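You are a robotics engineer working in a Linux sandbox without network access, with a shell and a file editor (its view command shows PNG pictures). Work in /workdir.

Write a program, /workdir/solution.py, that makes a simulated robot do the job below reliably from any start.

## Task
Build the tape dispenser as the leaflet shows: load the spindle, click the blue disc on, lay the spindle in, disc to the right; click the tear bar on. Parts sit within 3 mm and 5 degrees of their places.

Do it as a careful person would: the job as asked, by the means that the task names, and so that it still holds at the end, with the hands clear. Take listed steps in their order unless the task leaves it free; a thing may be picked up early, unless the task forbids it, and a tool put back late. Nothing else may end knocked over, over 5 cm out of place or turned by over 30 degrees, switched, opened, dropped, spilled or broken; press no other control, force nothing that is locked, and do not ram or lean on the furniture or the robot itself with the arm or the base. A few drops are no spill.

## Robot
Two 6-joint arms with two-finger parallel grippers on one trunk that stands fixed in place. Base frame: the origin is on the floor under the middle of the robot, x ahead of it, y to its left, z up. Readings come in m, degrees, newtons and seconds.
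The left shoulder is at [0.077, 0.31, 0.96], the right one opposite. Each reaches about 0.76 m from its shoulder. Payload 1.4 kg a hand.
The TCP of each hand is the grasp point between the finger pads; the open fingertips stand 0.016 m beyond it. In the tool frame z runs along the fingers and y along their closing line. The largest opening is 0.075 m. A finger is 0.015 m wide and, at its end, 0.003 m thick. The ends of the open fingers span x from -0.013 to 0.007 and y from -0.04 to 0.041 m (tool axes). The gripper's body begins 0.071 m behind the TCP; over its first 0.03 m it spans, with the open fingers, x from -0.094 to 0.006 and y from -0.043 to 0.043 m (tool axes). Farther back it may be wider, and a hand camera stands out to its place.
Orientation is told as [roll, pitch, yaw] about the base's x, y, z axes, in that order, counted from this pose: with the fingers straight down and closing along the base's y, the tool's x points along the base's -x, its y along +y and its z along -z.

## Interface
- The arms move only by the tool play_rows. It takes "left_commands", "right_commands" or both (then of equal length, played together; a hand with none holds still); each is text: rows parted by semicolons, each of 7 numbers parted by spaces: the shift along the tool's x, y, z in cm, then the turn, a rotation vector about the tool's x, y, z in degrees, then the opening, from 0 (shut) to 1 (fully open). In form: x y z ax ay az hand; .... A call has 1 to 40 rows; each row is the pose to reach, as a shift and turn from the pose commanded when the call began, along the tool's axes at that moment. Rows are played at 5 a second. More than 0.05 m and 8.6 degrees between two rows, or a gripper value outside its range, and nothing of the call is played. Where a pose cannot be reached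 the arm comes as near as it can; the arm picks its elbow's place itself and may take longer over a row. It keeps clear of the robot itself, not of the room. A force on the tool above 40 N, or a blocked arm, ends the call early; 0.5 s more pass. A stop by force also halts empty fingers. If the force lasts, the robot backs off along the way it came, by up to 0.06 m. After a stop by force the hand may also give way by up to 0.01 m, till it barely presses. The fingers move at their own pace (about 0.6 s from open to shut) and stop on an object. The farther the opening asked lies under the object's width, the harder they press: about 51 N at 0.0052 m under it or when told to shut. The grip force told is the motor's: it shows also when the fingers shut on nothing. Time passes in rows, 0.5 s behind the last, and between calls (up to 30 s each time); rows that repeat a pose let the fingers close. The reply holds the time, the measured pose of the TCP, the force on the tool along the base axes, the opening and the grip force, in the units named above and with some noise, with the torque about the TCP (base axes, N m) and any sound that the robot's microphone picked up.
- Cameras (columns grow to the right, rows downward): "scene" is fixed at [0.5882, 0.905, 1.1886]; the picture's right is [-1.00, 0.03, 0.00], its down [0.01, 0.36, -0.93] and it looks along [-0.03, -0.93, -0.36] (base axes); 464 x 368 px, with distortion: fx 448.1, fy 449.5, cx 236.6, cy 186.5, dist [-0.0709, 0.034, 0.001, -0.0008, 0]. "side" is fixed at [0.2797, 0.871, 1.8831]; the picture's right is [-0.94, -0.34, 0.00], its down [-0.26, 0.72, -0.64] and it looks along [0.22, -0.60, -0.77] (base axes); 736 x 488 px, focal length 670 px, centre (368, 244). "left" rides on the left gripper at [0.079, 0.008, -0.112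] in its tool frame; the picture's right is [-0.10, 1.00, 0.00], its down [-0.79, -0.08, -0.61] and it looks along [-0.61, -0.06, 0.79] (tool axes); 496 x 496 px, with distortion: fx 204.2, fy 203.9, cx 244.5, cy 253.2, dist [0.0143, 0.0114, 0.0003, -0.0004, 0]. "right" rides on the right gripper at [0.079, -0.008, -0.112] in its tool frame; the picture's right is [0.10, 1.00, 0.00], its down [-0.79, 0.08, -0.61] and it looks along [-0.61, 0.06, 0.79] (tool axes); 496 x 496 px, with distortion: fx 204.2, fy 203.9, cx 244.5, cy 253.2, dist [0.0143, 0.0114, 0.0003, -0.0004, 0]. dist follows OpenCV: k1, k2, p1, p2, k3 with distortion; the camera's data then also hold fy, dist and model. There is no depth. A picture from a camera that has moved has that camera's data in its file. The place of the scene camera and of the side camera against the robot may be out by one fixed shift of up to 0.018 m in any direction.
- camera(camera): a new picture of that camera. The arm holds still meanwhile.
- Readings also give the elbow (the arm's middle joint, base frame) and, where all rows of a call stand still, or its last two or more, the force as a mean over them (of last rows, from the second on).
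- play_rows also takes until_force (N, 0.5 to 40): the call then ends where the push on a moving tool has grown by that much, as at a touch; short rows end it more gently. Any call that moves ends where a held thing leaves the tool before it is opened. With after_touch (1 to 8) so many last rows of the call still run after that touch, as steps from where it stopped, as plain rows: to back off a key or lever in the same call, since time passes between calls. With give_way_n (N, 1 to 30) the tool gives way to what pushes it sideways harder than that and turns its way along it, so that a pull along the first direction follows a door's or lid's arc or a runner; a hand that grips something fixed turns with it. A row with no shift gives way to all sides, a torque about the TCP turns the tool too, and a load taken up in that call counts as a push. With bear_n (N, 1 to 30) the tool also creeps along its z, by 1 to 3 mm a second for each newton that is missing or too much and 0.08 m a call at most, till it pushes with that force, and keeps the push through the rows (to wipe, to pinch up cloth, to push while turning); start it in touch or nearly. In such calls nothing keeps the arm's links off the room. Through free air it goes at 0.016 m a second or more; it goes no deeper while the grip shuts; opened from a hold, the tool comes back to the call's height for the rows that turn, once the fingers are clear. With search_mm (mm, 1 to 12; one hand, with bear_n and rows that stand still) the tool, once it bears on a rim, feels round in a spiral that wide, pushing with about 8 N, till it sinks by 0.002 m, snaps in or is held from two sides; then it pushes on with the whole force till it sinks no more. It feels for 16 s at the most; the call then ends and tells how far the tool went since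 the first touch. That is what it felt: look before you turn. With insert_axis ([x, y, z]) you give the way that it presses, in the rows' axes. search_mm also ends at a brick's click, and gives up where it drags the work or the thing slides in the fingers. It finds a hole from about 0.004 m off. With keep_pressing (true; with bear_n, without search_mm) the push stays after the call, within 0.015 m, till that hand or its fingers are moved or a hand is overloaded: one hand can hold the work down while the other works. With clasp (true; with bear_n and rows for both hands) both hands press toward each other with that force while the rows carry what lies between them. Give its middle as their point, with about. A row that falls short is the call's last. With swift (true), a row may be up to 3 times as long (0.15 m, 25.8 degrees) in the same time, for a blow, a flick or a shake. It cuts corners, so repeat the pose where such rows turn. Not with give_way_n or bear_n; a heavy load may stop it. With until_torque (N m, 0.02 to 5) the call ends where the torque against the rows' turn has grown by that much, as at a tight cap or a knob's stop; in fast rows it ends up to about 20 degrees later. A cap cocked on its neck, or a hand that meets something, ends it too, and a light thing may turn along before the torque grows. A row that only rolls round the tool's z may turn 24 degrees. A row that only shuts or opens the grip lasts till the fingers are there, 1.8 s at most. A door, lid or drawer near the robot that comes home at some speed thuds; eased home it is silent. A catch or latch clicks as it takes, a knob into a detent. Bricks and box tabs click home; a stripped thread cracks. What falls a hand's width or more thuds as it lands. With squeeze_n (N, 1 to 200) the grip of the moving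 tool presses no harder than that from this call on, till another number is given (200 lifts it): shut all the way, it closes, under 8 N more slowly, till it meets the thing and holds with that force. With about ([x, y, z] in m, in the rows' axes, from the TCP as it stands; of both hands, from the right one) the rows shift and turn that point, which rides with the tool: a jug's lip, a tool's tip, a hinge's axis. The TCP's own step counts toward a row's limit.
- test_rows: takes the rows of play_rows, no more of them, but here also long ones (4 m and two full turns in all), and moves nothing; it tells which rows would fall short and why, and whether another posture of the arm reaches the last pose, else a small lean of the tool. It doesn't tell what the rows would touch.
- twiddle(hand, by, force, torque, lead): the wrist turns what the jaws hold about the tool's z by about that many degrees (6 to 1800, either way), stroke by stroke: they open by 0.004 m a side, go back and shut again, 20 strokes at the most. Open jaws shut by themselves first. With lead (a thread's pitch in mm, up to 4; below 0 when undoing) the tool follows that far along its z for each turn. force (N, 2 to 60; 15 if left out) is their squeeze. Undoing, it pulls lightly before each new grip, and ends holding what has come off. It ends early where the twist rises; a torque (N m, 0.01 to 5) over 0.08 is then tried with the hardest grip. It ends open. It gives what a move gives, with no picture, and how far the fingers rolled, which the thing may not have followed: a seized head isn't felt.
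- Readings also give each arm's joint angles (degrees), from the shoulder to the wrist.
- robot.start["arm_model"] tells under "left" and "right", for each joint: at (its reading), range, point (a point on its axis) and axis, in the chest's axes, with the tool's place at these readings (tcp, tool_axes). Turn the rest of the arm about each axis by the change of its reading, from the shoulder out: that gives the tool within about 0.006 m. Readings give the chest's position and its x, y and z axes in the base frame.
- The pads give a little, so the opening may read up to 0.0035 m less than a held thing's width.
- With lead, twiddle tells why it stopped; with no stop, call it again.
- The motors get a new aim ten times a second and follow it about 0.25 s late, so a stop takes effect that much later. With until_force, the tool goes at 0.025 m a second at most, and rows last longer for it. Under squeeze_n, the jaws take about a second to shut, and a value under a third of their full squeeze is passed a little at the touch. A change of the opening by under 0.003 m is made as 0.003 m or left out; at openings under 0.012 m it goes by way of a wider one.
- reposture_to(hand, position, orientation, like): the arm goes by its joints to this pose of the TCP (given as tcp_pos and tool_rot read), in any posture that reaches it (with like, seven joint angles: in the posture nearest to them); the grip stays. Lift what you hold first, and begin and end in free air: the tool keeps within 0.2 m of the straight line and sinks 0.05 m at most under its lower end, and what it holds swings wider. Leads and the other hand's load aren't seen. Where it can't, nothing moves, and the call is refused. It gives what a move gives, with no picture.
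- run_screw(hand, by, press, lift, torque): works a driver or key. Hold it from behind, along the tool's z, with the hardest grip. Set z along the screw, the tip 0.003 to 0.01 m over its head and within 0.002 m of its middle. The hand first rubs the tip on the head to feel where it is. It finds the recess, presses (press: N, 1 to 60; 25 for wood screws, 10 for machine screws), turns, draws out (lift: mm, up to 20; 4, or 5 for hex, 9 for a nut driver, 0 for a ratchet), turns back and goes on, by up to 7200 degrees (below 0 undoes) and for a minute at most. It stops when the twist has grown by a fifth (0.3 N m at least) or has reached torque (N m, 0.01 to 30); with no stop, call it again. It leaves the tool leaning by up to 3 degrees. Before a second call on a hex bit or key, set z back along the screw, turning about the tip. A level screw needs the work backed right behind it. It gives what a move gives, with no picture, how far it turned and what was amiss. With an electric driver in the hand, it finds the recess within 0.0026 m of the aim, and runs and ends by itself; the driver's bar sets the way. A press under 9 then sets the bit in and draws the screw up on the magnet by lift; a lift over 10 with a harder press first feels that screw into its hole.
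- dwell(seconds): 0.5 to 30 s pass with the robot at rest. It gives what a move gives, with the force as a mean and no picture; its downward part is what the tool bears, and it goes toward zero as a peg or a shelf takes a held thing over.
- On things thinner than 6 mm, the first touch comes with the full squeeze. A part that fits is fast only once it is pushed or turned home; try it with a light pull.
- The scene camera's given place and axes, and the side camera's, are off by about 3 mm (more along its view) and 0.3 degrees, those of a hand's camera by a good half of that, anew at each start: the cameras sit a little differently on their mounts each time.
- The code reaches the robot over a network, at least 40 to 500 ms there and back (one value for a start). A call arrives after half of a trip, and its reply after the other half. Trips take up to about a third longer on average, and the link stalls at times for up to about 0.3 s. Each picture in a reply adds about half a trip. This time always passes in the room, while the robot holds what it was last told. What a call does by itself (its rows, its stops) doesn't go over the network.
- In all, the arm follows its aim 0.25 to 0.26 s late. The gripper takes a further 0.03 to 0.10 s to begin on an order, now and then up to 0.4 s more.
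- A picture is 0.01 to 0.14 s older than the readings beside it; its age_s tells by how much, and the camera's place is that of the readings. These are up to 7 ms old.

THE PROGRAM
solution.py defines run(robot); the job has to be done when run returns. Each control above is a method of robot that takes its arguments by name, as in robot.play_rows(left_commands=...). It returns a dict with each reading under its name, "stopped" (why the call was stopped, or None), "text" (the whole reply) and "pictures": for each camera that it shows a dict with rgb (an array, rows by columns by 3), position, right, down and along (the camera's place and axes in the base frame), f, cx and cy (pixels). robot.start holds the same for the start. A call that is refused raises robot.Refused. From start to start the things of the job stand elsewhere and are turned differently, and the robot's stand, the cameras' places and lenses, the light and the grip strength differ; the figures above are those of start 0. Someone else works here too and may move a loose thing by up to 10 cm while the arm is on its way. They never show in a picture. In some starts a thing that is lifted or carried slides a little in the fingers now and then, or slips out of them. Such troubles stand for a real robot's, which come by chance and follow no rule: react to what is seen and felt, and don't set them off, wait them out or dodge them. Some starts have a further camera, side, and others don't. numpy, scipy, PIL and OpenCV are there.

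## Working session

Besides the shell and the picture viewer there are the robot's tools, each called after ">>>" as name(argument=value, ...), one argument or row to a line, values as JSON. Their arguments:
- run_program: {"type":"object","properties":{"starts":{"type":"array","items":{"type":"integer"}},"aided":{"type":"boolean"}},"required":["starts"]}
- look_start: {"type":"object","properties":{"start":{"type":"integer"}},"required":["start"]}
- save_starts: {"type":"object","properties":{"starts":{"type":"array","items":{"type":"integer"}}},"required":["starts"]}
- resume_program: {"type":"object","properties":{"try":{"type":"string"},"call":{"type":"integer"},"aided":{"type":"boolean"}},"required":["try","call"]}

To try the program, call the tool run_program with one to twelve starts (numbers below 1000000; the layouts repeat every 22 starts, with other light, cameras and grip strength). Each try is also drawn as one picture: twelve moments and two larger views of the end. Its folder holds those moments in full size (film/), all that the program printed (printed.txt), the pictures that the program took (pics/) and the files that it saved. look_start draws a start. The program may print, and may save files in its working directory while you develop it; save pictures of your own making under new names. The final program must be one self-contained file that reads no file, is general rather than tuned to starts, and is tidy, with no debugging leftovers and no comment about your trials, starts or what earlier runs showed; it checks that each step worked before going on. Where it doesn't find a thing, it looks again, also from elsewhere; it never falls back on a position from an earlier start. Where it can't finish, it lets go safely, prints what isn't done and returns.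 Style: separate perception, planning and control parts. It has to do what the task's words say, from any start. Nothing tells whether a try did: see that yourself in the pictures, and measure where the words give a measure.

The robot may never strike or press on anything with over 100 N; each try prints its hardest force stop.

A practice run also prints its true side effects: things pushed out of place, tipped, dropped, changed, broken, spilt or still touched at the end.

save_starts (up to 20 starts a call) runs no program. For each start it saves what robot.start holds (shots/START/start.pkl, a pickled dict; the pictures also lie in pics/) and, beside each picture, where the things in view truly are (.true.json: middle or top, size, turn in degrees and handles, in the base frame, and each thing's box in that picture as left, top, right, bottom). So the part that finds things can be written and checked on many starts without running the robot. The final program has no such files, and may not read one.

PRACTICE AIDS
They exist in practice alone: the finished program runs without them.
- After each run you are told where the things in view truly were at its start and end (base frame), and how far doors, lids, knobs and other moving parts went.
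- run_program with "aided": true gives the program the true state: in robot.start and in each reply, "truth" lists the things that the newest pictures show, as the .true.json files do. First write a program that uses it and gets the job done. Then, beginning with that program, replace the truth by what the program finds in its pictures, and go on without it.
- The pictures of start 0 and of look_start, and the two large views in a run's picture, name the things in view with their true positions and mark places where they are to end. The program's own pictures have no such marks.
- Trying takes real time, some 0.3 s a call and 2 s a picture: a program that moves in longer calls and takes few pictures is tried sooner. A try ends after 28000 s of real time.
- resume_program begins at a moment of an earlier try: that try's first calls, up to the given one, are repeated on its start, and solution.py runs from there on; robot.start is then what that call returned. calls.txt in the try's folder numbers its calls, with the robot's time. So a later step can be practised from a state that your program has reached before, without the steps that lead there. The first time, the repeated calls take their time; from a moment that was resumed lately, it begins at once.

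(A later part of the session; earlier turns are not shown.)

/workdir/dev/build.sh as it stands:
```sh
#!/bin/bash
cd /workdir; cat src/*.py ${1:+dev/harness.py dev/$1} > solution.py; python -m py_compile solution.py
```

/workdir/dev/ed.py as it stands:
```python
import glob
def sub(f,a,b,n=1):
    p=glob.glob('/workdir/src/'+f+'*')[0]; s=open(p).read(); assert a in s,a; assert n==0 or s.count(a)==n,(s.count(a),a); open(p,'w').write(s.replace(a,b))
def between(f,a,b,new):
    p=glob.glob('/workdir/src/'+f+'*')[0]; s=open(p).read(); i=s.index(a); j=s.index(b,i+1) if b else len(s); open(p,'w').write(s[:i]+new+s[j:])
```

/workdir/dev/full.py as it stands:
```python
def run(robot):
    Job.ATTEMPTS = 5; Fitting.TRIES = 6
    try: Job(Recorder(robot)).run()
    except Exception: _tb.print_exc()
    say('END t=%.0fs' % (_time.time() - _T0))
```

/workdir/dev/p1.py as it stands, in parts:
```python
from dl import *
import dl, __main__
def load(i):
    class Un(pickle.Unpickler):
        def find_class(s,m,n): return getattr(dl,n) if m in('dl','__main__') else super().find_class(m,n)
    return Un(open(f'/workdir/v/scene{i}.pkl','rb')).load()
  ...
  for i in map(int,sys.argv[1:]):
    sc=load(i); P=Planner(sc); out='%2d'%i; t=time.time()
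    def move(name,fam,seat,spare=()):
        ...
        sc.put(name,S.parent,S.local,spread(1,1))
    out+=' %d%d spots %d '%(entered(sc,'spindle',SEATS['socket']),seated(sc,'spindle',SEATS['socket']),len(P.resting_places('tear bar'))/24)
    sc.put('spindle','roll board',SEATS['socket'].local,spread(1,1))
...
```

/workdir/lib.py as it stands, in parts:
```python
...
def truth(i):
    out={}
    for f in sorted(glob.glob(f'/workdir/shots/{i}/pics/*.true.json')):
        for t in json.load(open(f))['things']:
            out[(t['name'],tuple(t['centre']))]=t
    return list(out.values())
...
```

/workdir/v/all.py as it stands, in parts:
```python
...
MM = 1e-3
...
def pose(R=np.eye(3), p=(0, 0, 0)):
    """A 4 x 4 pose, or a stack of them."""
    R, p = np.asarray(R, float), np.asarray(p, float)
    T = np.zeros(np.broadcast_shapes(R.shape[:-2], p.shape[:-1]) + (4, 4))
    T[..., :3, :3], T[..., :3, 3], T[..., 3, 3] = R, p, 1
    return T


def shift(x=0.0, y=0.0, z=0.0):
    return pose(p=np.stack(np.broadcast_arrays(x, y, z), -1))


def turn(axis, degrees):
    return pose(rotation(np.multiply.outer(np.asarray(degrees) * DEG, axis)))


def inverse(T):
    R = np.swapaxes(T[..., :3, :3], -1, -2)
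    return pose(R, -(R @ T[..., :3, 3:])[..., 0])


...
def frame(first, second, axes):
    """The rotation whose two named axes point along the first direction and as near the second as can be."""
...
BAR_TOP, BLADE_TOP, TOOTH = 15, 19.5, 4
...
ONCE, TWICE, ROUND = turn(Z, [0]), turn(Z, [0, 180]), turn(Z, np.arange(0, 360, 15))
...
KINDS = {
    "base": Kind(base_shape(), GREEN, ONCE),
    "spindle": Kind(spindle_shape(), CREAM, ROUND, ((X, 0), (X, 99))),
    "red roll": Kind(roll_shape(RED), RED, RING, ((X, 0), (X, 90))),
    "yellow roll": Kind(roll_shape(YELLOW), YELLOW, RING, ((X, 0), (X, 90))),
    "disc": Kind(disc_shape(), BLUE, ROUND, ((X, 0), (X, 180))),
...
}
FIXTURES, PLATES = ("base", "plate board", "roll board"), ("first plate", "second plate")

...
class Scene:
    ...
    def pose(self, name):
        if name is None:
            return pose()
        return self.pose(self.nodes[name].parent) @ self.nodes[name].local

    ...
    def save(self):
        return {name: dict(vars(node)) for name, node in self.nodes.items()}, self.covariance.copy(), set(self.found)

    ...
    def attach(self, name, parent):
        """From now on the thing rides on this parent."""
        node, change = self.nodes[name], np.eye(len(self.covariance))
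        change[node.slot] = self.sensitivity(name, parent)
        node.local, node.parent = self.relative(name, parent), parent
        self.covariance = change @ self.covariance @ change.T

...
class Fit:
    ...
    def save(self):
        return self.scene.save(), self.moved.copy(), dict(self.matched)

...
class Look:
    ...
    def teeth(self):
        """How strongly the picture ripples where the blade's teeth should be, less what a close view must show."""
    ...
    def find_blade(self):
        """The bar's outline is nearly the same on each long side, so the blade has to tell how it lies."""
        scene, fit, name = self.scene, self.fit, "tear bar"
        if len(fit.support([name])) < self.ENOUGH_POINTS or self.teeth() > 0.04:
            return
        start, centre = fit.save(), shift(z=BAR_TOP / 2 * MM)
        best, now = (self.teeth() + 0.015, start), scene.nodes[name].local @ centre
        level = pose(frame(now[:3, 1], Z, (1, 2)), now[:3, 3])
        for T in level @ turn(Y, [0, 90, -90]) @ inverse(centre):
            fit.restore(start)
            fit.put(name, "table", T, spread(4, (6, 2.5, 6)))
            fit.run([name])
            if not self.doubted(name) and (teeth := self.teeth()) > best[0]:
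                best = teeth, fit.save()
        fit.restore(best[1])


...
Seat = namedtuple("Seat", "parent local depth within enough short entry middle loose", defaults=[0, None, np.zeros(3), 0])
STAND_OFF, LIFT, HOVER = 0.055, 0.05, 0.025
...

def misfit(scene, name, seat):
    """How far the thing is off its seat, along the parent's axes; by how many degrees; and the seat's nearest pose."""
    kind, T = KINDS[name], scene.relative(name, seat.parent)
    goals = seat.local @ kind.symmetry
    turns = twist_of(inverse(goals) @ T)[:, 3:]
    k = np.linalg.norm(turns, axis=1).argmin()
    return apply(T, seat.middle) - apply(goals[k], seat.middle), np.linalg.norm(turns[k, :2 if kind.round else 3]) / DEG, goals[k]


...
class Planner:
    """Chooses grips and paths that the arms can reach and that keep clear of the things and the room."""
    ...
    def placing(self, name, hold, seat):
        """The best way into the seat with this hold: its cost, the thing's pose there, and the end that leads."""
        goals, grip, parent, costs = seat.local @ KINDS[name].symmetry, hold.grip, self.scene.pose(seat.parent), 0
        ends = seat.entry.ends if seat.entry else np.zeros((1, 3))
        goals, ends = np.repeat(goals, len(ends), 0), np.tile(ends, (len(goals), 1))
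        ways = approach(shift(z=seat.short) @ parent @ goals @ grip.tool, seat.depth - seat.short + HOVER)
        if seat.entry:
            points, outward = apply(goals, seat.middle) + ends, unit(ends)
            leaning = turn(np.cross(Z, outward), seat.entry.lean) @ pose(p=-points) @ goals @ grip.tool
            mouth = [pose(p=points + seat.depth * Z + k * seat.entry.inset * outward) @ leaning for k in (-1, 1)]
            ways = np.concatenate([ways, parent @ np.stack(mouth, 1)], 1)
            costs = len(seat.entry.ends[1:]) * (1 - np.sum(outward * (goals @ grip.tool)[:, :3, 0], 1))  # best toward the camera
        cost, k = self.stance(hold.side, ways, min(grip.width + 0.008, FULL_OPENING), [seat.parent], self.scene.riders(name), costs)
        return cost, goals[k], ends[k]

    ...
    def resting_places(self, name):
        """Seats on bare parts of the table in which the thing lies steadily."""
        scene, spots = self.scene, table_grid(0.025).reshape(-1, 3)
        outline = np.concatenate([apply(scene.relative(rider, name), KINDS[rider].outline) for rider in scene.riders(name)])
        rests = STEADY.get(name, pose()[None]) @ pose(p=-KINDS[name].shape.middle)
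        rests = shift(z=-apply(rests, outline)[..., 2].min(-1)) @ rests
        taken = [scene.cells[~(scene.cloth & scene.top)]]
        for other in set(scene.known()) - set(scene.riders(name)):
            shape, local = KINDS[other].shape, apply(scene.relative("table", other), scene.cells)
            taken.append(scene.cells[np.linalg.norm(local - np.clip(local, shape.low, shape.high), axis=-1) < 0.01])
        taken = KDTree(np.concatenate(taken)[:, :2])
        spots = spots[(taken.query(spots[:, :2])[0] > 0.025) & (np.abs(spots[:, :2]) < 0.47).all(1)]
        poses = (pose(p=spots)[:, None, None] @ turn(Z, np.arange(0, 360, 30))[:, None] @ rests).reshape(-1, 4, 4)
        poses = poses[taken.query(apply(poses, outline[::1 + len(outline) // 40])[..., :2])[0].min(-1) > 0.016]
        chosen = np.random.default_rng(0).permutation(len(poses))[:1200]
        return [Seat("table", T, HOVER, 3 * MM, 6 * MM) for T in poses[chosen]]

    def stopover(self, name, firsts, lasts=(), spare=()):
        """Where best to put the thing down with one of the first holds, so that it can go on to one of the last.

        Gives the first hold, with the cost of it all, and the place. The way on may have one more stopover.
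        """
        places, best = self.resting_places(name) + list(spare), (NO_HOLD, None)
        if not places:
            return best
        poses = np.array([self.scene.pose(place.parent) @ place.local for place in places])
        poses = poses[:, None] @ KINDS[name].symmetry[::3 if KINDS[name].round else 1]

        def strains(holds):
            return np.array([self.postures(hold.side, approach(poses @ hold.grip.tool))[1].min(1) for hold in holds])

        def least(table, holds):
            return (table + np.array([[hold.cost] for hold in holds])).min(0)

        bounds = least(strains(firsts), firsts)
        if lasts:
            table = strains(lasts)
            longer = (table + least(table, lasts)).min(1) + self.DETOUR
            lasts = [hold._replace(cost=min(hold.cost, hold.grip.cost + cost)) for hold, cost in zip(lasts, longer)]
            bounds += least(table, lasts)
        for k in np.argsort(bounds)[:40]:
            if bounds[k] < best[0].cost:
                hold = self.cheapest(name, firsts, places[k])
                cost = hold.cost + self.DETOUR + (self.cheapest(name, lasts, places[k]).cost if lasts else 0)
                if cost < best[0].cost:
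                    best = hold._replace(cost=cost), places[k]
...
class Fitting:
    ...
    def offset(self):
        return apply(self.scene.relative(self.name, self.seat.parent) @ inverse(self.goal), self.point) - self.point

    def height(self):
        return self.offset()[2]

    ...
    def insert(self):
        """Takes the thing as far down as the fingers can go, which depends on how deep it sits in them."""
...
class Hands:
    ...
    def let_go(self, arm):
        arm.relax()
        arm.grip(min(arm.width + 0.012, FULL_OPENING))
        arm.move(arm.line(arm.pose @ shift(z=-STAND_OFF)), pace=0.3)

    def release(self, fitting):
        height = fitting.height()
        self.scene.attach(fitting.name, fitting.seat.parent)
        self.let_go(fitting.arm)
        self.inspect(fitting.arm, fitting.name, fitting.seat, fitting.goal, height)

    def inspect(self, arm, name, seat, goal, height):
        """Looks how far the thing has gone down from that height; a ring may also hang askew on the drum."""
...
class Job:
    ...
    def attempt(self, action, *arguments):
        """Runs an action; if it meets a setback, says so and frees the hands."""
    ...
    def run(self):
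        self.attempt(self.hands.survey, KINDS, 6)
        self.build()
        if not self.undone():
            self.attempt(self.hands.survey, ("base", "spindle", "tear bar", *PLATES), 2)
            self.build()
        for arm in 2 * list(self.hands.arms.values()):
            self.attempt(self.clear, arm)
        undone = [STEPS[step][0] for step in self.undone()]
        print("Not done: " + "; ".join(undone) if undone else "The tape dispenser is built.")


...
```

```bash
cd /workdir/dev; export OMP_NUM_THREADS=1 OPENBLAS_NUM_THREADS=1; cat > /tmp/e.py <<'E'
import sys; sys.path.insert(0,'/workdir/dev')
from ed import *
sub('i_','''KINDS, 6)
''','''KINDS, 6)
        self.attempt(self.hands.close_up, "tear bar")
''')
s=open('/workdir/dev/p1.py').read().replace("sc=load(i); P=","sc=load(i); sc.top=sc.cells[...,0]>sc.cells[56,sc.cloth[56].argmax(),0]+.04; P=").replace("'tear bar'))/24)","'tear bar')))")
open('/workdir/dev/p1.py','w').write(s)
E
python /tmp/e.py; (python p1.py $(seq 0 10) > /tmp/a.txt 2>&1 &  python p1.py $(seq 11 21) > /tmp/b.txt 2>&1; wait); cat /tmp/a.txt /tmp/b.txt
```

```text
 0 00 spots 1090 |le r30:1.2 |ri r20:0.5 |no r40:5.1 |ri r10:2.9  1s
 1 00 spots 1200 |le r30:1.3 |ri r50:3.2 |ri r70W:11.1 |no l30:4.8  4s
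 2 00 spots 1200 |le r30:1.4 |ri r10:0.4 |no r40:5.7 |ri r110W:21.8 >(0.30 -0.29 t90) l40W:12.7 >(0.32 0.47 t0) l0:0.8  8s
 3 11 spots 1200 |le r30:1.1 |ri r20:0.4 |no r40:5.0 |ri r10:2.2  1s
 4 00 spots 1200 |le r55:7.8 |ri r35:2.5 |no r40:5.2 |ri r100W:16.7 >(0.30 -0.00 t90) l70W:6.7  5s
 5 11 spots 1183 |le r10:0.1 |ri r10:0.2 |no l30:4.2 |ri r0W:13.7 >(0.30 0.07 t0) l40:3.0  4s
 6 11 spots 1200 |le r45:3.4 |ri r30:1.0 |no r40:5.0 |ri r90W:16.5 >(0.35 -0.00 t90) l80W:6.9  4s
 7 11 spots 1200 |le r30:1.2 |ri r20:0.5 |no r30:5.4 |ri r70W:11.4  4s
 8 00 spots 980 |le r10:0.1 |ri r20:0.5 |ri r70W:8.3 |no l30:5.1  1s
 9 00 spots 1200 |le r35:2.9 |ri r30:1.1 |no r40:5.8 |ri r70W:7.6  1s
10 00 spots 1200 |le r30:1.2 |ri r10:0.3 |no r40:5.1 |ri r20:3.5  1s
11 11 spots 1089 |le r20:0.5 |ri r10:0.1 |no r30:4.8 |ri r90W:19.5 >(0.33 -0.45 t90) r50W:12.3 >(0.42 -0.43 t0) r0:1.5  9s
12 11 spots 1200 |le r20:1.3 |ri r40:2.6 |no l40:4.9 |ri r10:11.4 >(0.45 -0.36 t0) r50:4.1  4s
13 11 spots 1200 |le r20:6.4 >(0.37 0.12 t0) l30:1.7 |ri r30:1.6 |no l60:6.7 |ri r20:2.4  3s
14 11 spots 1126 |le r30:1.1 |ri r20:0.5 |no r40:5.1 |ri r10:3.1  1s
15 00 spots 1144 |le r10:0.1 |ri r10:0.2 |no l30:4.3 |ri r90W:24.9 >(0.33 -0.45 t90) r50W:16.5 >(0.45 -0.41 t0) r30W:6.0  7s
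16 11 spots 1200 |le l45:4.8 |ri r55:8.0 |no l60:6.7 |ri l10:5.7  1s
17 00 spots 1200 |le r35:2.5 |ri r30:1.0 |no r40:5.0 |ri r10:3.8  1s
18 00 spots 1200 |le r55:8.2 |ri r35:2.9 |no r50:5.8 |ri l40:4.9  1s
19 11 spots 921 |le r20:0.5 |ri r10:0.1 |no r30:5.0 |ri r30:4.2  1s
20 00 spots 761 |le r20:0.4 |ri r20:0.4 |no r40:4.9 |ri r120W:19.9 >(0.33 0.08 t90) l50W:7.9  4s
21 00 spots 1200 |le r35:2.7 |ri r20:0.8 |no r40:5.0 |ri r110W:19.2 >(0.27 -0.29 t90) NONE  8s
```

```bash
cd /workdir/dev; export OMP_NUM_THREADS=1 OPENBLAS_NUM_THREADS=1; cat > /tmp/e.py <<'E'
import sys; sys.path.insert(0,'/workdir/dev')
from ed import *
sub('f_','''def misfit(scene''','''def ways_in(name, parent):
    """The turns in which a thing may be held at its seat. Let go askew on the table, the tear bar drops flat."""
    if (name, parent) != ("tear bar", "table"):
        return KINDS[name].symmetry
    return (TWICE[:, None] @ BAR_AXIS @ turn(Y, [0, -25, 25]) @ inverse(BAR_AXIS)).reshape(-1, 4, 4)


def misfit(scene''')
sub('b_','''FIXTURES, PLATES =''','''BAR_AXIS = shift(z=BAR_TOP / 2 * MM)
FIXTURES, PLATES =''')
sub('e_','''        start, centre = fit.save(), shift(z=BAR_TOP / 2 * MM)
        best, now = (self.teeth() + 0.015, start), scene.nodes[name].local @ centre
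''','''        start, now = fit.save(), scene.nodes[name].local @ BAR_AXIS
        best = self.teeth() + 0.015, start
''')
sub('e_','inverse(centre)','inverse(BAR_AXIS)')
sub('f_','goals, grip, parent, costs = seat.local @ KINDS[name].symmetry,','goals, grip, parent, costs = seat.local @ ways_in(name, seat.parent),')
sub('f_','''Seat("table", T, HOVER, 3 * MM, 6 * MM) for''','''Seat("table", T, HOVER, 3 * MM, 6 * MM, 2 * MM * (name == "tear bar")) for''')
sub('f_','''        poses = np.array([self.scene.pose(place.parent) @ place.local for place in places])
        poses = poses[:, None] @ KINDS[name].symmetry[::3 if KINDS[name].round else 1]

        def strains(holds):
''','''        rests = np.array([self.scene.pose(place.parent) @ place.local for place in places])

        def strains(holds, turns=KINDS[name].symmetry):
            poses = rests[:, None] @ turns[::3 if KINDS[name].round else 1]
''')
sub('f_','least(strains(firsts), firsts)','least(strains(firsts, ways_in(name, "table")), firsts)')
sub('f_','''            longer = (table + least(table, lasts)).min(1)''','''            longer = (strains(lasts, ways_in(name, "table")) + least(table, lasts)).min(1)''')
sub('h_','''        height = fitting.height()
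        self.scene.attach(fitting.name, fitting.seat.parent)
        self.let_go(fitting.arm)
        self.inspect(fitting.arm, fitting.name, fitting.seat, fitting.goal, height)
''','''        offset, _, goal = misfit(self.scene, fitting.name, fitting.seat)
        self.scene.attach(fitting.name, fitting.seat.parent)
        self.let_go(fitting.arm)
        self.inspect(fitting.arm, fitting.name, fitting.seat, goal, offset[2])
''')
s=open('/workdir/dev/p1.py').read().replace("P=Planner(sc);","""t=[t for t in lib.truth(i) if t['name']=='tear bar'][0]; nd=sc.nodes['tear bar']; now=nd.local@BAR_AXIS
    if t['tilt']<45: nd.local=pose(frame(now[:3,1],Z,(1,2)),np.r_[now[:2,3],t['centre'][2]-.75-.002])@inverse(BAR_AXIS)
    elif os.environ.get('FLIP'): nd.local=now@turn(Y,180)@inverse(BAR_AXIS)
    P=Planner(sc);""").replace("import dl, __main__","import dl, __main__, os")
open('/workdir/dev/p1.py','w').write(s)
E
python /tmp/e.py; (python p1.py $(seq 0 21) > /tmp/a.txt 2>&1 & FLIP=1 python p1.py 2 4 6 8 9 20 21 > /tmp/b.txt 2>&1; wait); cat /tmp/a.txt /tmp/b.txt | sed 's/ .. spots.*|no/ no/'
```

```text
 0 no r40:5.1 |ri r10:3.2  1s
 1 no l30:4.8  9s
 2 no r40:5.7 |ri r110W:20.4 >(0.41 -0.31 t90) r60W:9.1 >(0.32 -0.28 t0) r10:1.0  16s
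 3 no r40:5.0 |ri r10:2.7  1s
 4 no r40:5.2 |ri r100W:15.8 >(0.30 0.05 t90) l70W:6.5  9s
 5 no l30:4.2 |ri l40:4.6  1s
 6 no r40:5.0 |ri r70W:14.2 >(0.35 -0.33 t0) r20:1.4  8s
 7 no r30:5.4 |ri r10W:6.7  1s
 8 no l30:5.1  1s
 9 no r40:5.8 |ri r70W:7.6  1s
10 no r40:5.1 |ri r20:3.4  1s
11 no r30:4.8 |ri r10:3.6  1s
12 no l40:4.9 |ri r10:9.5 >(0.45 -0.36 t0) r50:4.1  8s
13 no l60:6.7 |ri r20:3.0  4s
14 no r40:5.1 |ri r10:3.1  1s
15 no l30:4.3 |ri r40:5.9  1s
16 no l60:6.7 |ri l10:5.4  1s
17 no r40:5.0 |ri r10:4.0  1s
18 no r50:5.8 |ri l40:5.0  1s
19 no r30:5.0 |ri r30:4.9  1s
20 no r40:4.9 |ri r120W:17.5 >(0.32 -0.41 t90) r70W:9.5 >(0.42 -0.46 t0) r0:1.4  13s
21 no r40:5.0 |ri r110W:15.5 >(0.27 -0.33 t90) r70W:9.7 >(0.42 -0.38 t0) r10:1.6  17s
 2 no r40:5.7 |ri r70W:12.8 >(0.42 -0.41 t0) r10:1.5  8s
 4 no r40:5.2 |ri r80W:8.8  1s
 6 no r40:5.0 |ri r80W:10.1  8s
 8 no l30:5.1  8s
 9 no r40:5.8 |ri r70W:7.0  1s
20 no r40:4.9 |ri r70W:13.2 >(0.42 -0.46 t0) r0:1.4  6s
21 no r40:5.0 |ri r70W:10.2 >(0.42 -0.38 t0) r10:1.6  8s
```

```bash
cd /workdir; sed -i 's/Job.ATTEMPTS = 5; Fitting.TRIES = 6/Job.ATTEMPTS = 7; Fitting.TRIES = 7/' dev/full.py; dev/build.sh full.py; python -m pyflakes solution.py 2>/dev/null | head
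```

```text
(no output)
```

>>> run_program(
  starts=[22,23,24,26,27,29,31,33,34,38,42,43],
  aided=true,
)

```text
start 22: the program ran to its end; ended at 712 s after 327 calls; force stops 0; side effects: none; picture: runs/030_start22/film.png
truly, at the start (base frame, m): dispenser base middle [0.514, -0.053, 0.798], turned -92.0 degrees; side plate middle [0.535, -0.192, 0.804], turned -90.0 degrees; side plate middle [0.535, -0.248, 0.804], turned -90.0 degrees; tape spindle middle [0.441, 0.104, 0.827], turned 88.0 degrees; red tape roll middle [0.433, 0.326, 0.773], turned -178.0 degrees; yellow tape roll middle [0.575, 0.317, 0.774], turned -59.0 degrees; spacer ring middle [0.565, 0.15, 0.771], turned -90.0 degrees; blue end disc middle [0.445, -0.22, 0.773], turned -90.0 degrees; tear bar middle [0.37, -0.22, 0.765], turned -90.0 degrees; side plate board middle [0.465, -0.22, 0.762], turned -90.0 degrees; tape roll board middle [0.5, 0.21, 0.772], turned -90.0 degrees
truly, at the end (base frame, m): dispenser base middle [0.514, -0.053, 0.798], turned -92.0 degrees; side plate middle [0.547, -0.103, 0.808], turned -92.0 degrees; side plate middle [0.551, -0.006, 0.808], turned -92.0 degrees; tape spindle middle [0.441, 0.149, 0.837], turned 97.0 degrees; red tape roll middle [0.441, 0.149, 0.819], turned 143.0 degrees; yellow tape roll middle [0.371, 0.419, 0.762], turned -33.0 degrees; spacer ring middle [0.441, 0.15, 0.836], turned -108.0 degrees; blue end disc middle [0.445, -0.22, 0.773], turned -90.0 degrees; tear bar middle [0.37, -0.22, 0.765], turned -90.0 degrees; side plate board middle [0.465, -0.22, 0.762], turned -90.0 degrees; tape roll board middle [0.5, 0.21, 0.772], turned -90.0 degrees
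Setback: the spindle isn't where it was
Setback: the spindle isn't where it was
Setback: the spindle isn't where it was
Setback: the spindle isn't where it was
Setback: the spindle isn't where it was
Setback: the spindle isn't where it was
Setback: the spindle isn't where it was
Not done: stand the spindle in its socket; put the yellow roll on the spindle; click the blue disc on; lay the spindle in, disc to the right; click the tear bar on

start 23: the program ran to its end; ended at 656 s after 357 calls; force stops 0; side effects: none; picture: runs/030_start23/film.png
truly, at the start (base frame, m): dispenser base middle [0.532, 0.041, 0.798], turned 86.0 degrees; side plate middle [0.485, -0.142, 0.804], turned -90.0 degrees; side plate middle [0.485, -0.198, 0.804], turned -90.0 degrees; tape spindle middle [0.327, 0.158, 0.827], turned -8.0 degrees; red tape roll middle [0.301, 0.324, 0.768], turned 173.0 degrees; yellow tape roll middle [0.471, 0.353, 0.774], turned -166.0 degrees; spacer ring middle [0.498, 0.199, 0.771], turned -94.0 degrees; blue end disc middle [0.395, -0.17, 0.773], turned -90.0 degrees; tear bar middle [0.302, -0.148, 0.765], turned -118.0 degrees; tape roll board middle [0.437, 0.263, 0.772], turned -94.0 degrees; side plate board middle [0.415, -0.17, 0.762], turned -90.0 degrees
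truly, at the end (base frame, m): dispenser base middle [0.532, 0.041, 0.798], turned 85.0 degrees; side plate middle [0.501, 0.092, 0.808], turned -95.0 degrees; side plate middle [0.493, -0.006, 0.808], turned -95.0 degrees; tape spindle middle [0.497, 0.044, 0.838], turned 176.0 degrees; red tape roll middle [0.496, 0.027, 0.837], turned 175.0 degrees; yellow tape roll middle [0.498, 0.061, 0.837], turned 175.0 degrees; spacer ring middle [0.497, 0.044, 0.837], turned -5.0 degrees; blue end disc middle [0.5, 0.081, 0.837], turned -5.0 degrees; tear bar middle [0.62, 0.034, 0.846], turned -95.0 degrees; tape roll board middle [0.438, 0.263, 0.772], turned -94.0 degrees
The tape dispenser is built.

start 24: the program ran to its end; ended at 341 s after 183 calls; force stops 0; side effects: none; picture: runs/030_start24/film.png
truly, at the start (base frame, m): dispenser base middle [0.413, 0.04, 0.798], turned -84.0 degrees; side plate middle [0.45, -0.137, 0.804], turned -93.0 degrees; side plate middle [0.447, -0.193, 0.804], turned -93.0 degrees; tape spindle middle [0.297, 0.199, 0.827], turned -82.0 degrees; red tape roll middle [0.333, 0.387, 0.772], turned -149.0 degrees; yellow tape roll middle [0.464, 0.326, 0.778], turned -89.0 degrees; spacer ring middle [0.466, 0.206, 0.771], turned -89.0 degrees; blue end disc middle [0.359, -0.161, 0.773], turned -93.0 degrees; tear bar middle [0.241, -0.186, 0.759], turned -93.0 degrees; tape roll board middle [0.4, 0.265, 0.772], turned -89.0 degrees; side plate board middle [0.379, -0.162, 0.762], turned -93.0 degrees; tape dispenser leaflet middle [0.712, 0.219, 0.883], turned -87.0 degrees
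truly, at the end (base frame, m): dispenser base middle [0.413, 0.04, 0.798], turned -84.0 degrees; side plate middle [0.45, -0.138, 0.804], turned -93.0 degrees; side plate middle [0.291, 0.016, 0.793], turned 6.0 degrees; tape spindle middle [0.34, 0.204, 0.837], turned -66.0 degrees; red tape roll middle [0.333, 0.387, 0.772], turned -149.0 degrees; yellow tape roll middle [0.464, 0.326, 0.778], turned -89.0 degrees; spacer ring middle [0.466, 0.206, 0.771], turned -89.0 degrees; blue end disc middle [0.359, -0.161, 0.773], turned -93.0 degrees; tear bar middle [0.241, -0.186, 0.759], turned -93.0 degrees; tape roll board middle [0.4, 0.265, 0.772], turned -89.0 degrees; side plate board middle [0.379, -0.162, 0.762], turned -93.0 degrees
Setback: the second plate sticks on its way in
Setback: the second plate sticks on its way in
Setback: the second plate sticks on its way in
Setback: the second plate sticks on its way in
Setback: the second plate sticks on its way in
Setback: the second plate isn't where it was
Not done: stand a side plate in the left slot; stand a side plate in the right slot; put the red roll on the spindle; put the spacer on the spindle; put the yellow roll on the spindle; click the blue disc on; lay the spindle in, disc to the right; click the tear bar on

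start 26: the program ran to its end; ended at 618 s after 345 calls; force stops 0; side effects: none; picture: runs/030_start26/film.png
truly, at the start (base frame, m): dispenser base middle [0.545, 0.021, 0.798], turned -93.0 degrees; side plate middle [0.485, -0.142, 0.804], turned -90.0 degrees; side plate middle [0.485, -0.198, 0.804], turned -90.0 degrees; tape spindle middle [0.338, 0.157, 0.827], turned 161.0 degrees; red tape roll middle [0.326, 0.336, 0.771], turned -140.0 degrees; yellow tape roll middle [0.524, 0.396, 0.772], turned 93.0 degrees; spacer ring middle [0.515, 0.2, 0.771], turned -90.0 degrees; blue end disc middle [0.395, -0.17, 0.773], turned -90.0 degrees; tear bar middle [0.273, -0.184, 0.759], turned -80.0 degrees; side plate board middle [0.415, -0.17, 0.762], turned -90.0 degrees; tape roll board middle [0.45, 0.26, 0.772], turned -90.0 degrees
truly, at the end (base frame, m): dispenser base middle [0.545, 0.021, 0.798], turned -93.0 degrees; side plate middle [0.577, -0.029, 0.808], turned -93.0 degrees; side plate middle [0.582, 0.068, 0.808], turned -93.0 degrees; tape spindle middle [0.579, 0.019, 0.837], turned 177.0 degrees; red tape roll middle [0.58, 0.036, 0.837], turned 177.0 degrees; yellow tape roll middle [0.579, 0.002, 0.837], turned -3.0 degrees; spacer ring middle [0.58, 0.019, 0.837], turned 177.0 degrees; blue end disc middle [0.577, -0.018, 0.837], turned 177.0 degrees; tear bar middle [0.457, 0.026, 0.846], turned 87.0 degrees; tape roll board middle [0.45, 0.26, 0.772], turned -90.0 degrees; side plate board middle [0.415, -0.17, 0.762], turned -90.0 degrees
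The tape dispenser is built.

start 27: the program ran to its end; ended at 648 s after 283 calls; force stops 0; side effects: none; picture: runs/030_start27/film.png
truly, at the start (base frame, m): dispenser base middle [0.46, -0.032, 0.798], turned 108.0 degrees; side plate middle [0.485, -0.192, 0.804], turned -90.0 degrees; side plate middle [0.485, -0.248, 0.804], turned -90.0 degrees; tape spindle middle [0.39, 0.15, 0.827], turned -90.0 degrees; red tape roll middle [0.386, 0.327, 0.772], turned 14.0 degrees; yellow tape roll middle [0.516, 0.342, 0.772], turned -177.0 degrees; spacer ring middle [0.515, 0.15, 0.771], turned -90.0 degrees; blue end disc middle [0.395, -0.22, 0.773], turned -90.0 degrees; tear bar middle [0.322, -0.199, 0.765], turned 97.0 degrees; side plate board middle [0.415, -0.22, 0.762], turned -90.0 degrees; tape roll board middle [0.45, 0.21, 0.772], turned -90.0 degrees
truly, at the end (base frame, m): dispenser base middle [0.46, -0.032, 0.798], turned 108.0 degrees; side plate middle [0.411, 0.003, 0.808], turned -72.0 degrees; side plate middle [0.442, -0.089, 0.808], turned -72.0 degrees; tape spindle middle [0.426, -0.043, 0.837], turned 19.0 degrees; red tape roll middle [0.432, -0.059, 0.837], turned -161.0 degrees; yellow tape roll middle [0.421, -0.027, 0.837], turned 19.0 degrees; spacer ring middle [0.427, -0.043, 0.837], turned 19.0 degrees; blue end disc middle [0.415, -0.008, 0.837], turned -161.0 degrees; tear bar middle [0.543, -0.004, 0.846], turned 109.0 degrees; side plate board middle [0.415, -0.22, 0.762], turned -90.0 degrees; tape roll board middle [0.45, 0.21, 0.772], turned -90.0 degrees
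The tape dispenser is built.

start 29: the program ran to its end; ended at 514 s after 283 calls; force stops 0; side effects: none; picture: runs/030_start29/film.png
truly, at the start (base frame, m): dispenser base middle [0.484, -0.054, 0.798], turned -94.0 degrees; side plate middle [0.485, -0.242, 0.804], turned -90.0 degrees; side plate middle [0.485, -0.298, 0.804], turned -90.0 degrees; tape spindle middle [0.39, 0.1, 0.827], turned -90.0 degrees; red tape roll middle [0.349, 0.226, 0.775], turned -27.0 degrees; yellow tape roll middle [0.526, 0.284, 0.773], turned 114.0 degrees; spacer ring middle [0.515, 0.1, 0.771], turned -90.0 degrees; blue end disc middle [0.393, -0.228, 0.773], turned -4.0 degrees; tear bar middle [0.286, -0.253, 0.764], turned 15.0 degrees; side plate board middle [0.415, -0.27, 0.762], turned -90.0 degrees; tape roll board middle [0.45, 0.16, 0.772], turned -90.0 degrees
truly, at the end (base frame, m): dispenser base middle [0.484, -0.054, 0.798], turned -94.0 degrees; side plate middle [0.522, -0.008, 0.808], turned -94.0 degrees; side plate middle [0.516, -0.104, 0.808], turned -94.0 degrees; tape spindle middle [0.519, -0.057, 0.837], turned 176.0 degrees; red tape roll middle [0.52, -0.039, 0.837], turned 176.0 degrees; yellow tape roll middle [0.518, -0.073, 0.837], turned -4.0 degrees; spacer ring middle [0.519, -0.056, 0.837], turned 176.0 degrees; blue end disc middle [0.516, -0.093, 0.837], turned 176.0 degrees; tear bar middle [0.396, -0.048, 0.846], turned -94.0 degrees; side plate board middle [0.415, -0.27, 0.762], turned -90.0 degrees
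The tape dispenser is built.

start 31: the program ran to its end; ended at 671 s after 351 calls; force stops 0; side effects: none; picture: runs/030_start31/film.png
truly, at the start (base frame, m): dispenser base middle [0.501, 0.002, 0.798], turned -89.0 degrees; side plate middle [0.485, -0.142, 0.804], turned -90.0 degrees; side plate middle [0.485, -0.198, 0.804], turned -90.0 degrees; tape spindle middle [0.316, 0.14, 0.819], turned -2.0 degrees; red tape roll middle [0.403, 0.3, 0.777], turned 4.0 degrees; yellow tape roll middle [0.515, 0.32, 0.778], turned -90.0 degrees; spacer ring middle [0.515, 0.2, 0.771], turned -90.0 degrees; blue end disc middle [0.395, -0.17, 0.773], turned -90.0 degrees; tear bar middle [0.304, -0.267, 0.759], turned -18.0 degrees; side plate board middle [0.415, -0.17, 0.762], turned -90.0 degrees; tape roll board middle [0.45, 0.26, 0.772], turned -90.0 degrees
truly, at the end (base frame, m): dispenser base middle [0.501, 0.002, 0.798], turned -89.0 degrees; side plate middle [0.537, -0.045, 0.808], turned -89.0 degrees; side plate middle [0.536, 0.051, 0.808], turned -89.0 degrees; tape spindle middle [0.39, 0.2, 0.827], turned 0.0 degrees; red tape roll middle [0.39, 0.2, 0.81], turned -27.0 degrees; yellow tape roll middle [0.327, 0.463, 0.762], turned -40.0 degrees; spacer ring middle [0.39, 0.199, 0.827], turned -81.0 degrees; blue end disc middle [0.395, -0.17, 0.773], turned -90.0 degrees; tear bar middle [0.304, -0.267, 0.759], turned -18.0 degrees; tape roll board middle [0.45, 0.26, 0.772], turned -90.0 degrees; side plate board middle [0.415, -0.17, 0.762], turned -90.0 degrees
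Setback: the spindle isn't where it was
Setback: the spindle isn't where it was
Setback: the spindle isn't where it was
Setback: the spindle isn't where it was
Setback: the spindle isn't where it was
Setback: the spindle isn't where it was
Setback: the spindle isn't where it was
Not done: stand the spindle in its socket; put the yellow roll on the spindle; click the blue disc on; lay the spindle in, disc to the right; click the tear bar on

start 33: the program ran to its end; ended at 224 s after 96 calls; force stops 0; side effects: none; picture: runs/030_start33/film.png
truly, at the start (base frame, m): dispenser base middle [0.469, -0.09, 0.798], turned -86.0 degrees; side plate middle [0.485, -0.242, 0.804], turned -90.0 degrees; side plate middle [0.485, -0.298, 0.804], turned -90.0 degrees; tape spindle middle [0.391, 0.107, 0.827], turned -92.0 degrees; red tape roll middle [0.339, 0.271, 0.771], turned -163.0 degrees; yellow tape roll middle [0.539, 0.263, 0.776], turned 77.0 degrees; spacer ring middle [0.516, 0.103, 0.771], turned -92.0 degrees; blue end disc middle [0.395, -0.27, 0.773], turned -90.0 degrees; tear bar middle [0.289, -0.292, 0.764], turned 148.0 degrees; side plate board middle [0.415, -0.27, 0.762], turned -90.0 degrees; tape roll board middle [0.453, 0.165, 0.772], turned -92.0 degrees
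truly, at the end (base frame, m): dispenser base middle [0.469, -0.089, 0.798], turned -86.0 degrees; side plate middle [0.497, -0.227, 0.816], turned -84.0 degrees; side plate middle [0.501, -0.039, 0.808], turned -86.0 degrees; tape spindle middle [0.391, 0.107, 0.827], turned -92.0 degrees; red tape roll middle [0.339, 0.271, 0.771], turned -163.0 degrees; yellow tape roll middle [0.539, 0.263, 0.776], turned 77.0 degrees; spacer ring middle [0.516, 0.103, 0.771], turned -92.0 degrees; blue end disc middle [0.396, -0.218, 0.783], turned -112.0 degrees; tear bar middle [0.291, -0.278, 0.758], turned 170.0 degrees; side plate board middle [0.427, -0.253, 0.77], turned -83.0 degrees
Setback: found no way to take the first plate
Setback: found no way to take the first plate
Setback: found no way to take the first plate
Setback: the first plate isn't where it was
Not done: stand a side plate in the right slot; put the red roll on the spindle; put the spacer on the spindle; put the yellow roll on the spindle; click the blue disc on; lay the spindle in, disc to the right; click the tear bar on

start 34: the program ran to its end; ended at 748 s after 390 calls; force stops 0; side effects: none; picture: runs/030_start34/film.png
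truly, at the start (base frame, m): dispenser base middle [0.474, 0.025, 0.798], turned 78.0 degrees; side plate middle [0.552, -0.136, 0.804], turned -91.0 degrees; side plate middle [0.55, -0.192, 0.804], turned -91.0 degrees; tape spindle middle [0.433, 0.199, 0.827], turned -89.0 degrees; red tape roll middle [0.391, 0.317, 0.776], turned -106.0 degrees; yellow tape roll middle [0.573, 0.381, 0.774], turned -4.0 degrees; spacer ring middle [0.558, 0.202, 0.771], turned -89.0 degrees; blue end disc middle [0.461, -0.162, 0.773], turned -91.0 degrees; tear bar middle [0.392, -0.245, 0.764], turned -92.0 degrees; tape roll board middle [0.492, 0.261, 0.772], turned -89.0 degrees; side plate board middle [0.481, -0.162, 0.762], turned -91.0 degrees
truly, at the end (base frame, m): dispenser base middle [0.474, 0.025, 0.798], turned 78.0 degrees; side plate middle [0.449, 0.08, 0.808], turned -102.0 degrees; side plate middle [0.429, -0.015, 0.808], turned -102.0 degrees; tape spindle middle [0.439, 0.034, 0.837], turned -12.0 degrees; red tape roll middle [0.436, 0.017, 0.837], turned -12.0 degrees; yellow tape roll middle [0.443, 0.05, 0.837], turned -12.0 degrees; spacer ring middle [0.439, 0.033, 0.837], turned -12.0 degrees; blue end disc middle [0.447, 0.069, 0.837], turned -12.0 degrees; tear bar middle [0.56, 0.007, 0.846], turned 78.0 degrees; tape roll board middle [0.492, 0.26, 0.772], turned -89.0 degrees
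Setback: the tear bar has moved
Setback: the tear bar has moved
The tape dispenser is built.

start 38: the program ran to its end; ended at 651 s after 320 calls; force stops 0; side effects: none; picture: runs/030_start38/film.png
truly, at the start (base frame, m): dispenser base middle [0.555, 0.074, 0.798], turned -104.0 degrees; side plate middle [0.537, -0.086, 0.804], turned -90.0 degrees; side plate middle [0.537, -0.142, 0.804], turned -90.0 degrees; tape spindle middle [0.44, 0.25, 0.827], turned -90.0 degrees; red tape roll middle [0.405, 0.448, 0.771], turned -59.0 degrees; yellow tape roll middle [0.588, 0.436, 0.772], turned 14.0 degrees; spacer ring middle [0.565, 0.25, 0.771], turned -90.0 degrees; blue end disc middle [0.447, -0.114, 0.773], turned -90.0 degrees; tear bar middle [0.34, -0.152, 0.764], turned 165.0 degrees; tape roll board middle [0.5, 0.31, 0.772], turned -90.0 degrees; side plate board middle [0.467, -0.114, 0.762], turned -90.0 degrees
truly, at the end (base frame, m): dispenser base middle [0.555, 0.074, 0.798], turned -104.0 degrees; side plate middle [0.6, 0.113, 0.808], turned -104.0 degrees; side plate middle [0.577, 0.019, 0.808], turned -104.0 degrees; tape spindle middle [0.588, 0.066, 0.837], turned 166.0 degrees; red tape roll middle [0.592, 0.083, 0.837], turned 166.0 degrees; yellow tape roll middle [0.584, 0.05, 0.837], turned -14.0 degrees; spacer ring middle [0.588, 0.066, 0.837], turned 166.0 degrees; blue end disc middle [0.579, 0.031, 0.837], turned 166.0 degrees; tear bar middle [0.469, 0.096, 0.846], turned -104.0 degrees; tape roll board middle [0.5, 0.31, 0.772], turned -90.0 degrees
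Setback: the first plate sticks on its way in
Setback: the tear bar sticks on its way in
Setback: the tear bar sticks on its way in
The tape dispenser is built.

start 42: the program ran to its end; ended at 791 s after 428 calls; force stops 0; side effects: none; picture: runs/030_start42/film.png
truly, at the start (base frame, m): dispenser base middle [0.453, -0.121, 0.798], turned -76.0 degrees; side plate middle [0.535, -0.292, 0.804], turned -90.0 degrees; side plate middle [0.535, -0.348, 0.804], turned -90.0 degrees; tape spindle middle [0.39, 0.051, 0.827], turned -70.0 degrees; red tape roll middle [0.355, 0.204, 0.767], turned -175.0 degrees; yellow tape roll middle [0.587, 0.194, 0.776], turned 135.0 degrees; spacer ring middle [0.565, 0.05, 0.771], turned -90.0 degrees; blue end disc middle [0.445, -0.32, 0.773], turned -90.0 degrees; tear bar middle [0.52, -0.224, 0.759], turned 172.0 degrees; side plate board middle [0.465, -0.32, 0.762], turned -90.0 degrees; tape roll board middle [0.5, 0.11, 0.772], turned -90.0 degrees
truly, at the end (base frame, m): dispenser base middle [0.453, -0.121, 0.798], turned -76.0 degrees; side plate middle [0.498, -0.16, 0.808], turned -77.0 degrees; side plate middle [0.476, -0.066, 0.808], turned -77.0 degrees; tape spindle middle [0.487, -0.114, 0.837], turned -167.0 degrees; red tape roll middle [0.483, -0.097, 0.837], turned -167.0 degrees; yellow tape roll middle [0.491, -0.13, 0.837], turned 13.0 degrees; spacer ring middle [0.487, -0.113, 0.837], turned -167.0 degrees; blue end disc middle [0.496, -0.15, 0.837], turned -167.0 degrees; tear bar middle [0.368, -0.142, 0.846], turned -76.0 degrees; side plate board middle [0.465, -0.32, 0.762], turned -90.0 degrees
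The tape dispenser is built.

start 43: the program ran to its end; ended at 507 s after 307 calls; force stops 0; side effects: none; picture: runs/030_start43/film.png
truly, at the start (base frame, m): dispenser base middle [0.473, 0.038, 0.798], turned -81.0 degrees; side plate middle [0.435, -0.142, 0.804], turned -90.0 degrees; side plate middle [0.435, -0.198, 0.804], turned -90.0 degrees; tape spindle middle [0.283, 0.16, 0.827], turned -99.0 degrees; red tape roll middle [0.293, 0.296, 0.774], turned 117.0 degrees; yellow tape roll middle [0.475, 0.403, 0.771], turned -28.0 degrees; spacer ring middle [0.465, 0.2, 0.771], turned -90.0 degrees; blue end disc middle [0.256, -0.222, 0.765], turned 146.0 degrees; tear bar middle [0.237, -0.082, 0.759], turned -147.0 degrees; tape roll board middle [0.4, 0.26, 0.772], turned -90.0 degrees; side plate board middle [0.365, -0.17, 0.762], turned -90.0 degrees; tape dispenser leaflet middle [0.745, 0.202, 0.883], turned -80.0 degrees
truly, at the end (base frame, m): dispenser base middle [0.473, 0.038, 0.798], turned -81.0 degrees; side plate middle [0.312, -0.035, 0.796], turned 31.0 degrees; side plate middle [0.5, 0.092, 0.808], turned -81.0 degrees; tape spindle middle [0.34, 0.2, 0.837], turned -86.0 degrees; red tape roll middle [0.293, 0.296, 0.774], turned 117.0 degrees; yellow tape roll middle [0.475, 0.403, 0.771], turned -28.0 degrees; spacer ring middle [0.465, 0.2, 0.771], turned -90.0 degrees; blue end disc middle [0.256, -0.222, 0.765], turned 146.0 degrees; tear bar middle [0.237, -0.082, 0.759], turned -147.0 degrees; tape roll board middle [0.4, 0.26, 0.772], turned -90.0 degrees; side plate board middle [0.365, -0.17, 0.762], turned -90.0 degrees
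Setback: the first plate sticks on its way in
Setback: the first plate sticks on its way in
Setback: the first plate sticks on its way in
Setback: the first plate sticks on its way in
Setback: the first plate sticks on its way in
Setback: the first plate sticks on its way in
Setback: the first plate doesn't go in
Not done: stand a side plate in the right slot; put the red roll on the spindle; put the spacer on the spindle; put the yellow roll on the spindle; click the blue disc on; lay the spindle in, disc to the right; click the tear bar on
```

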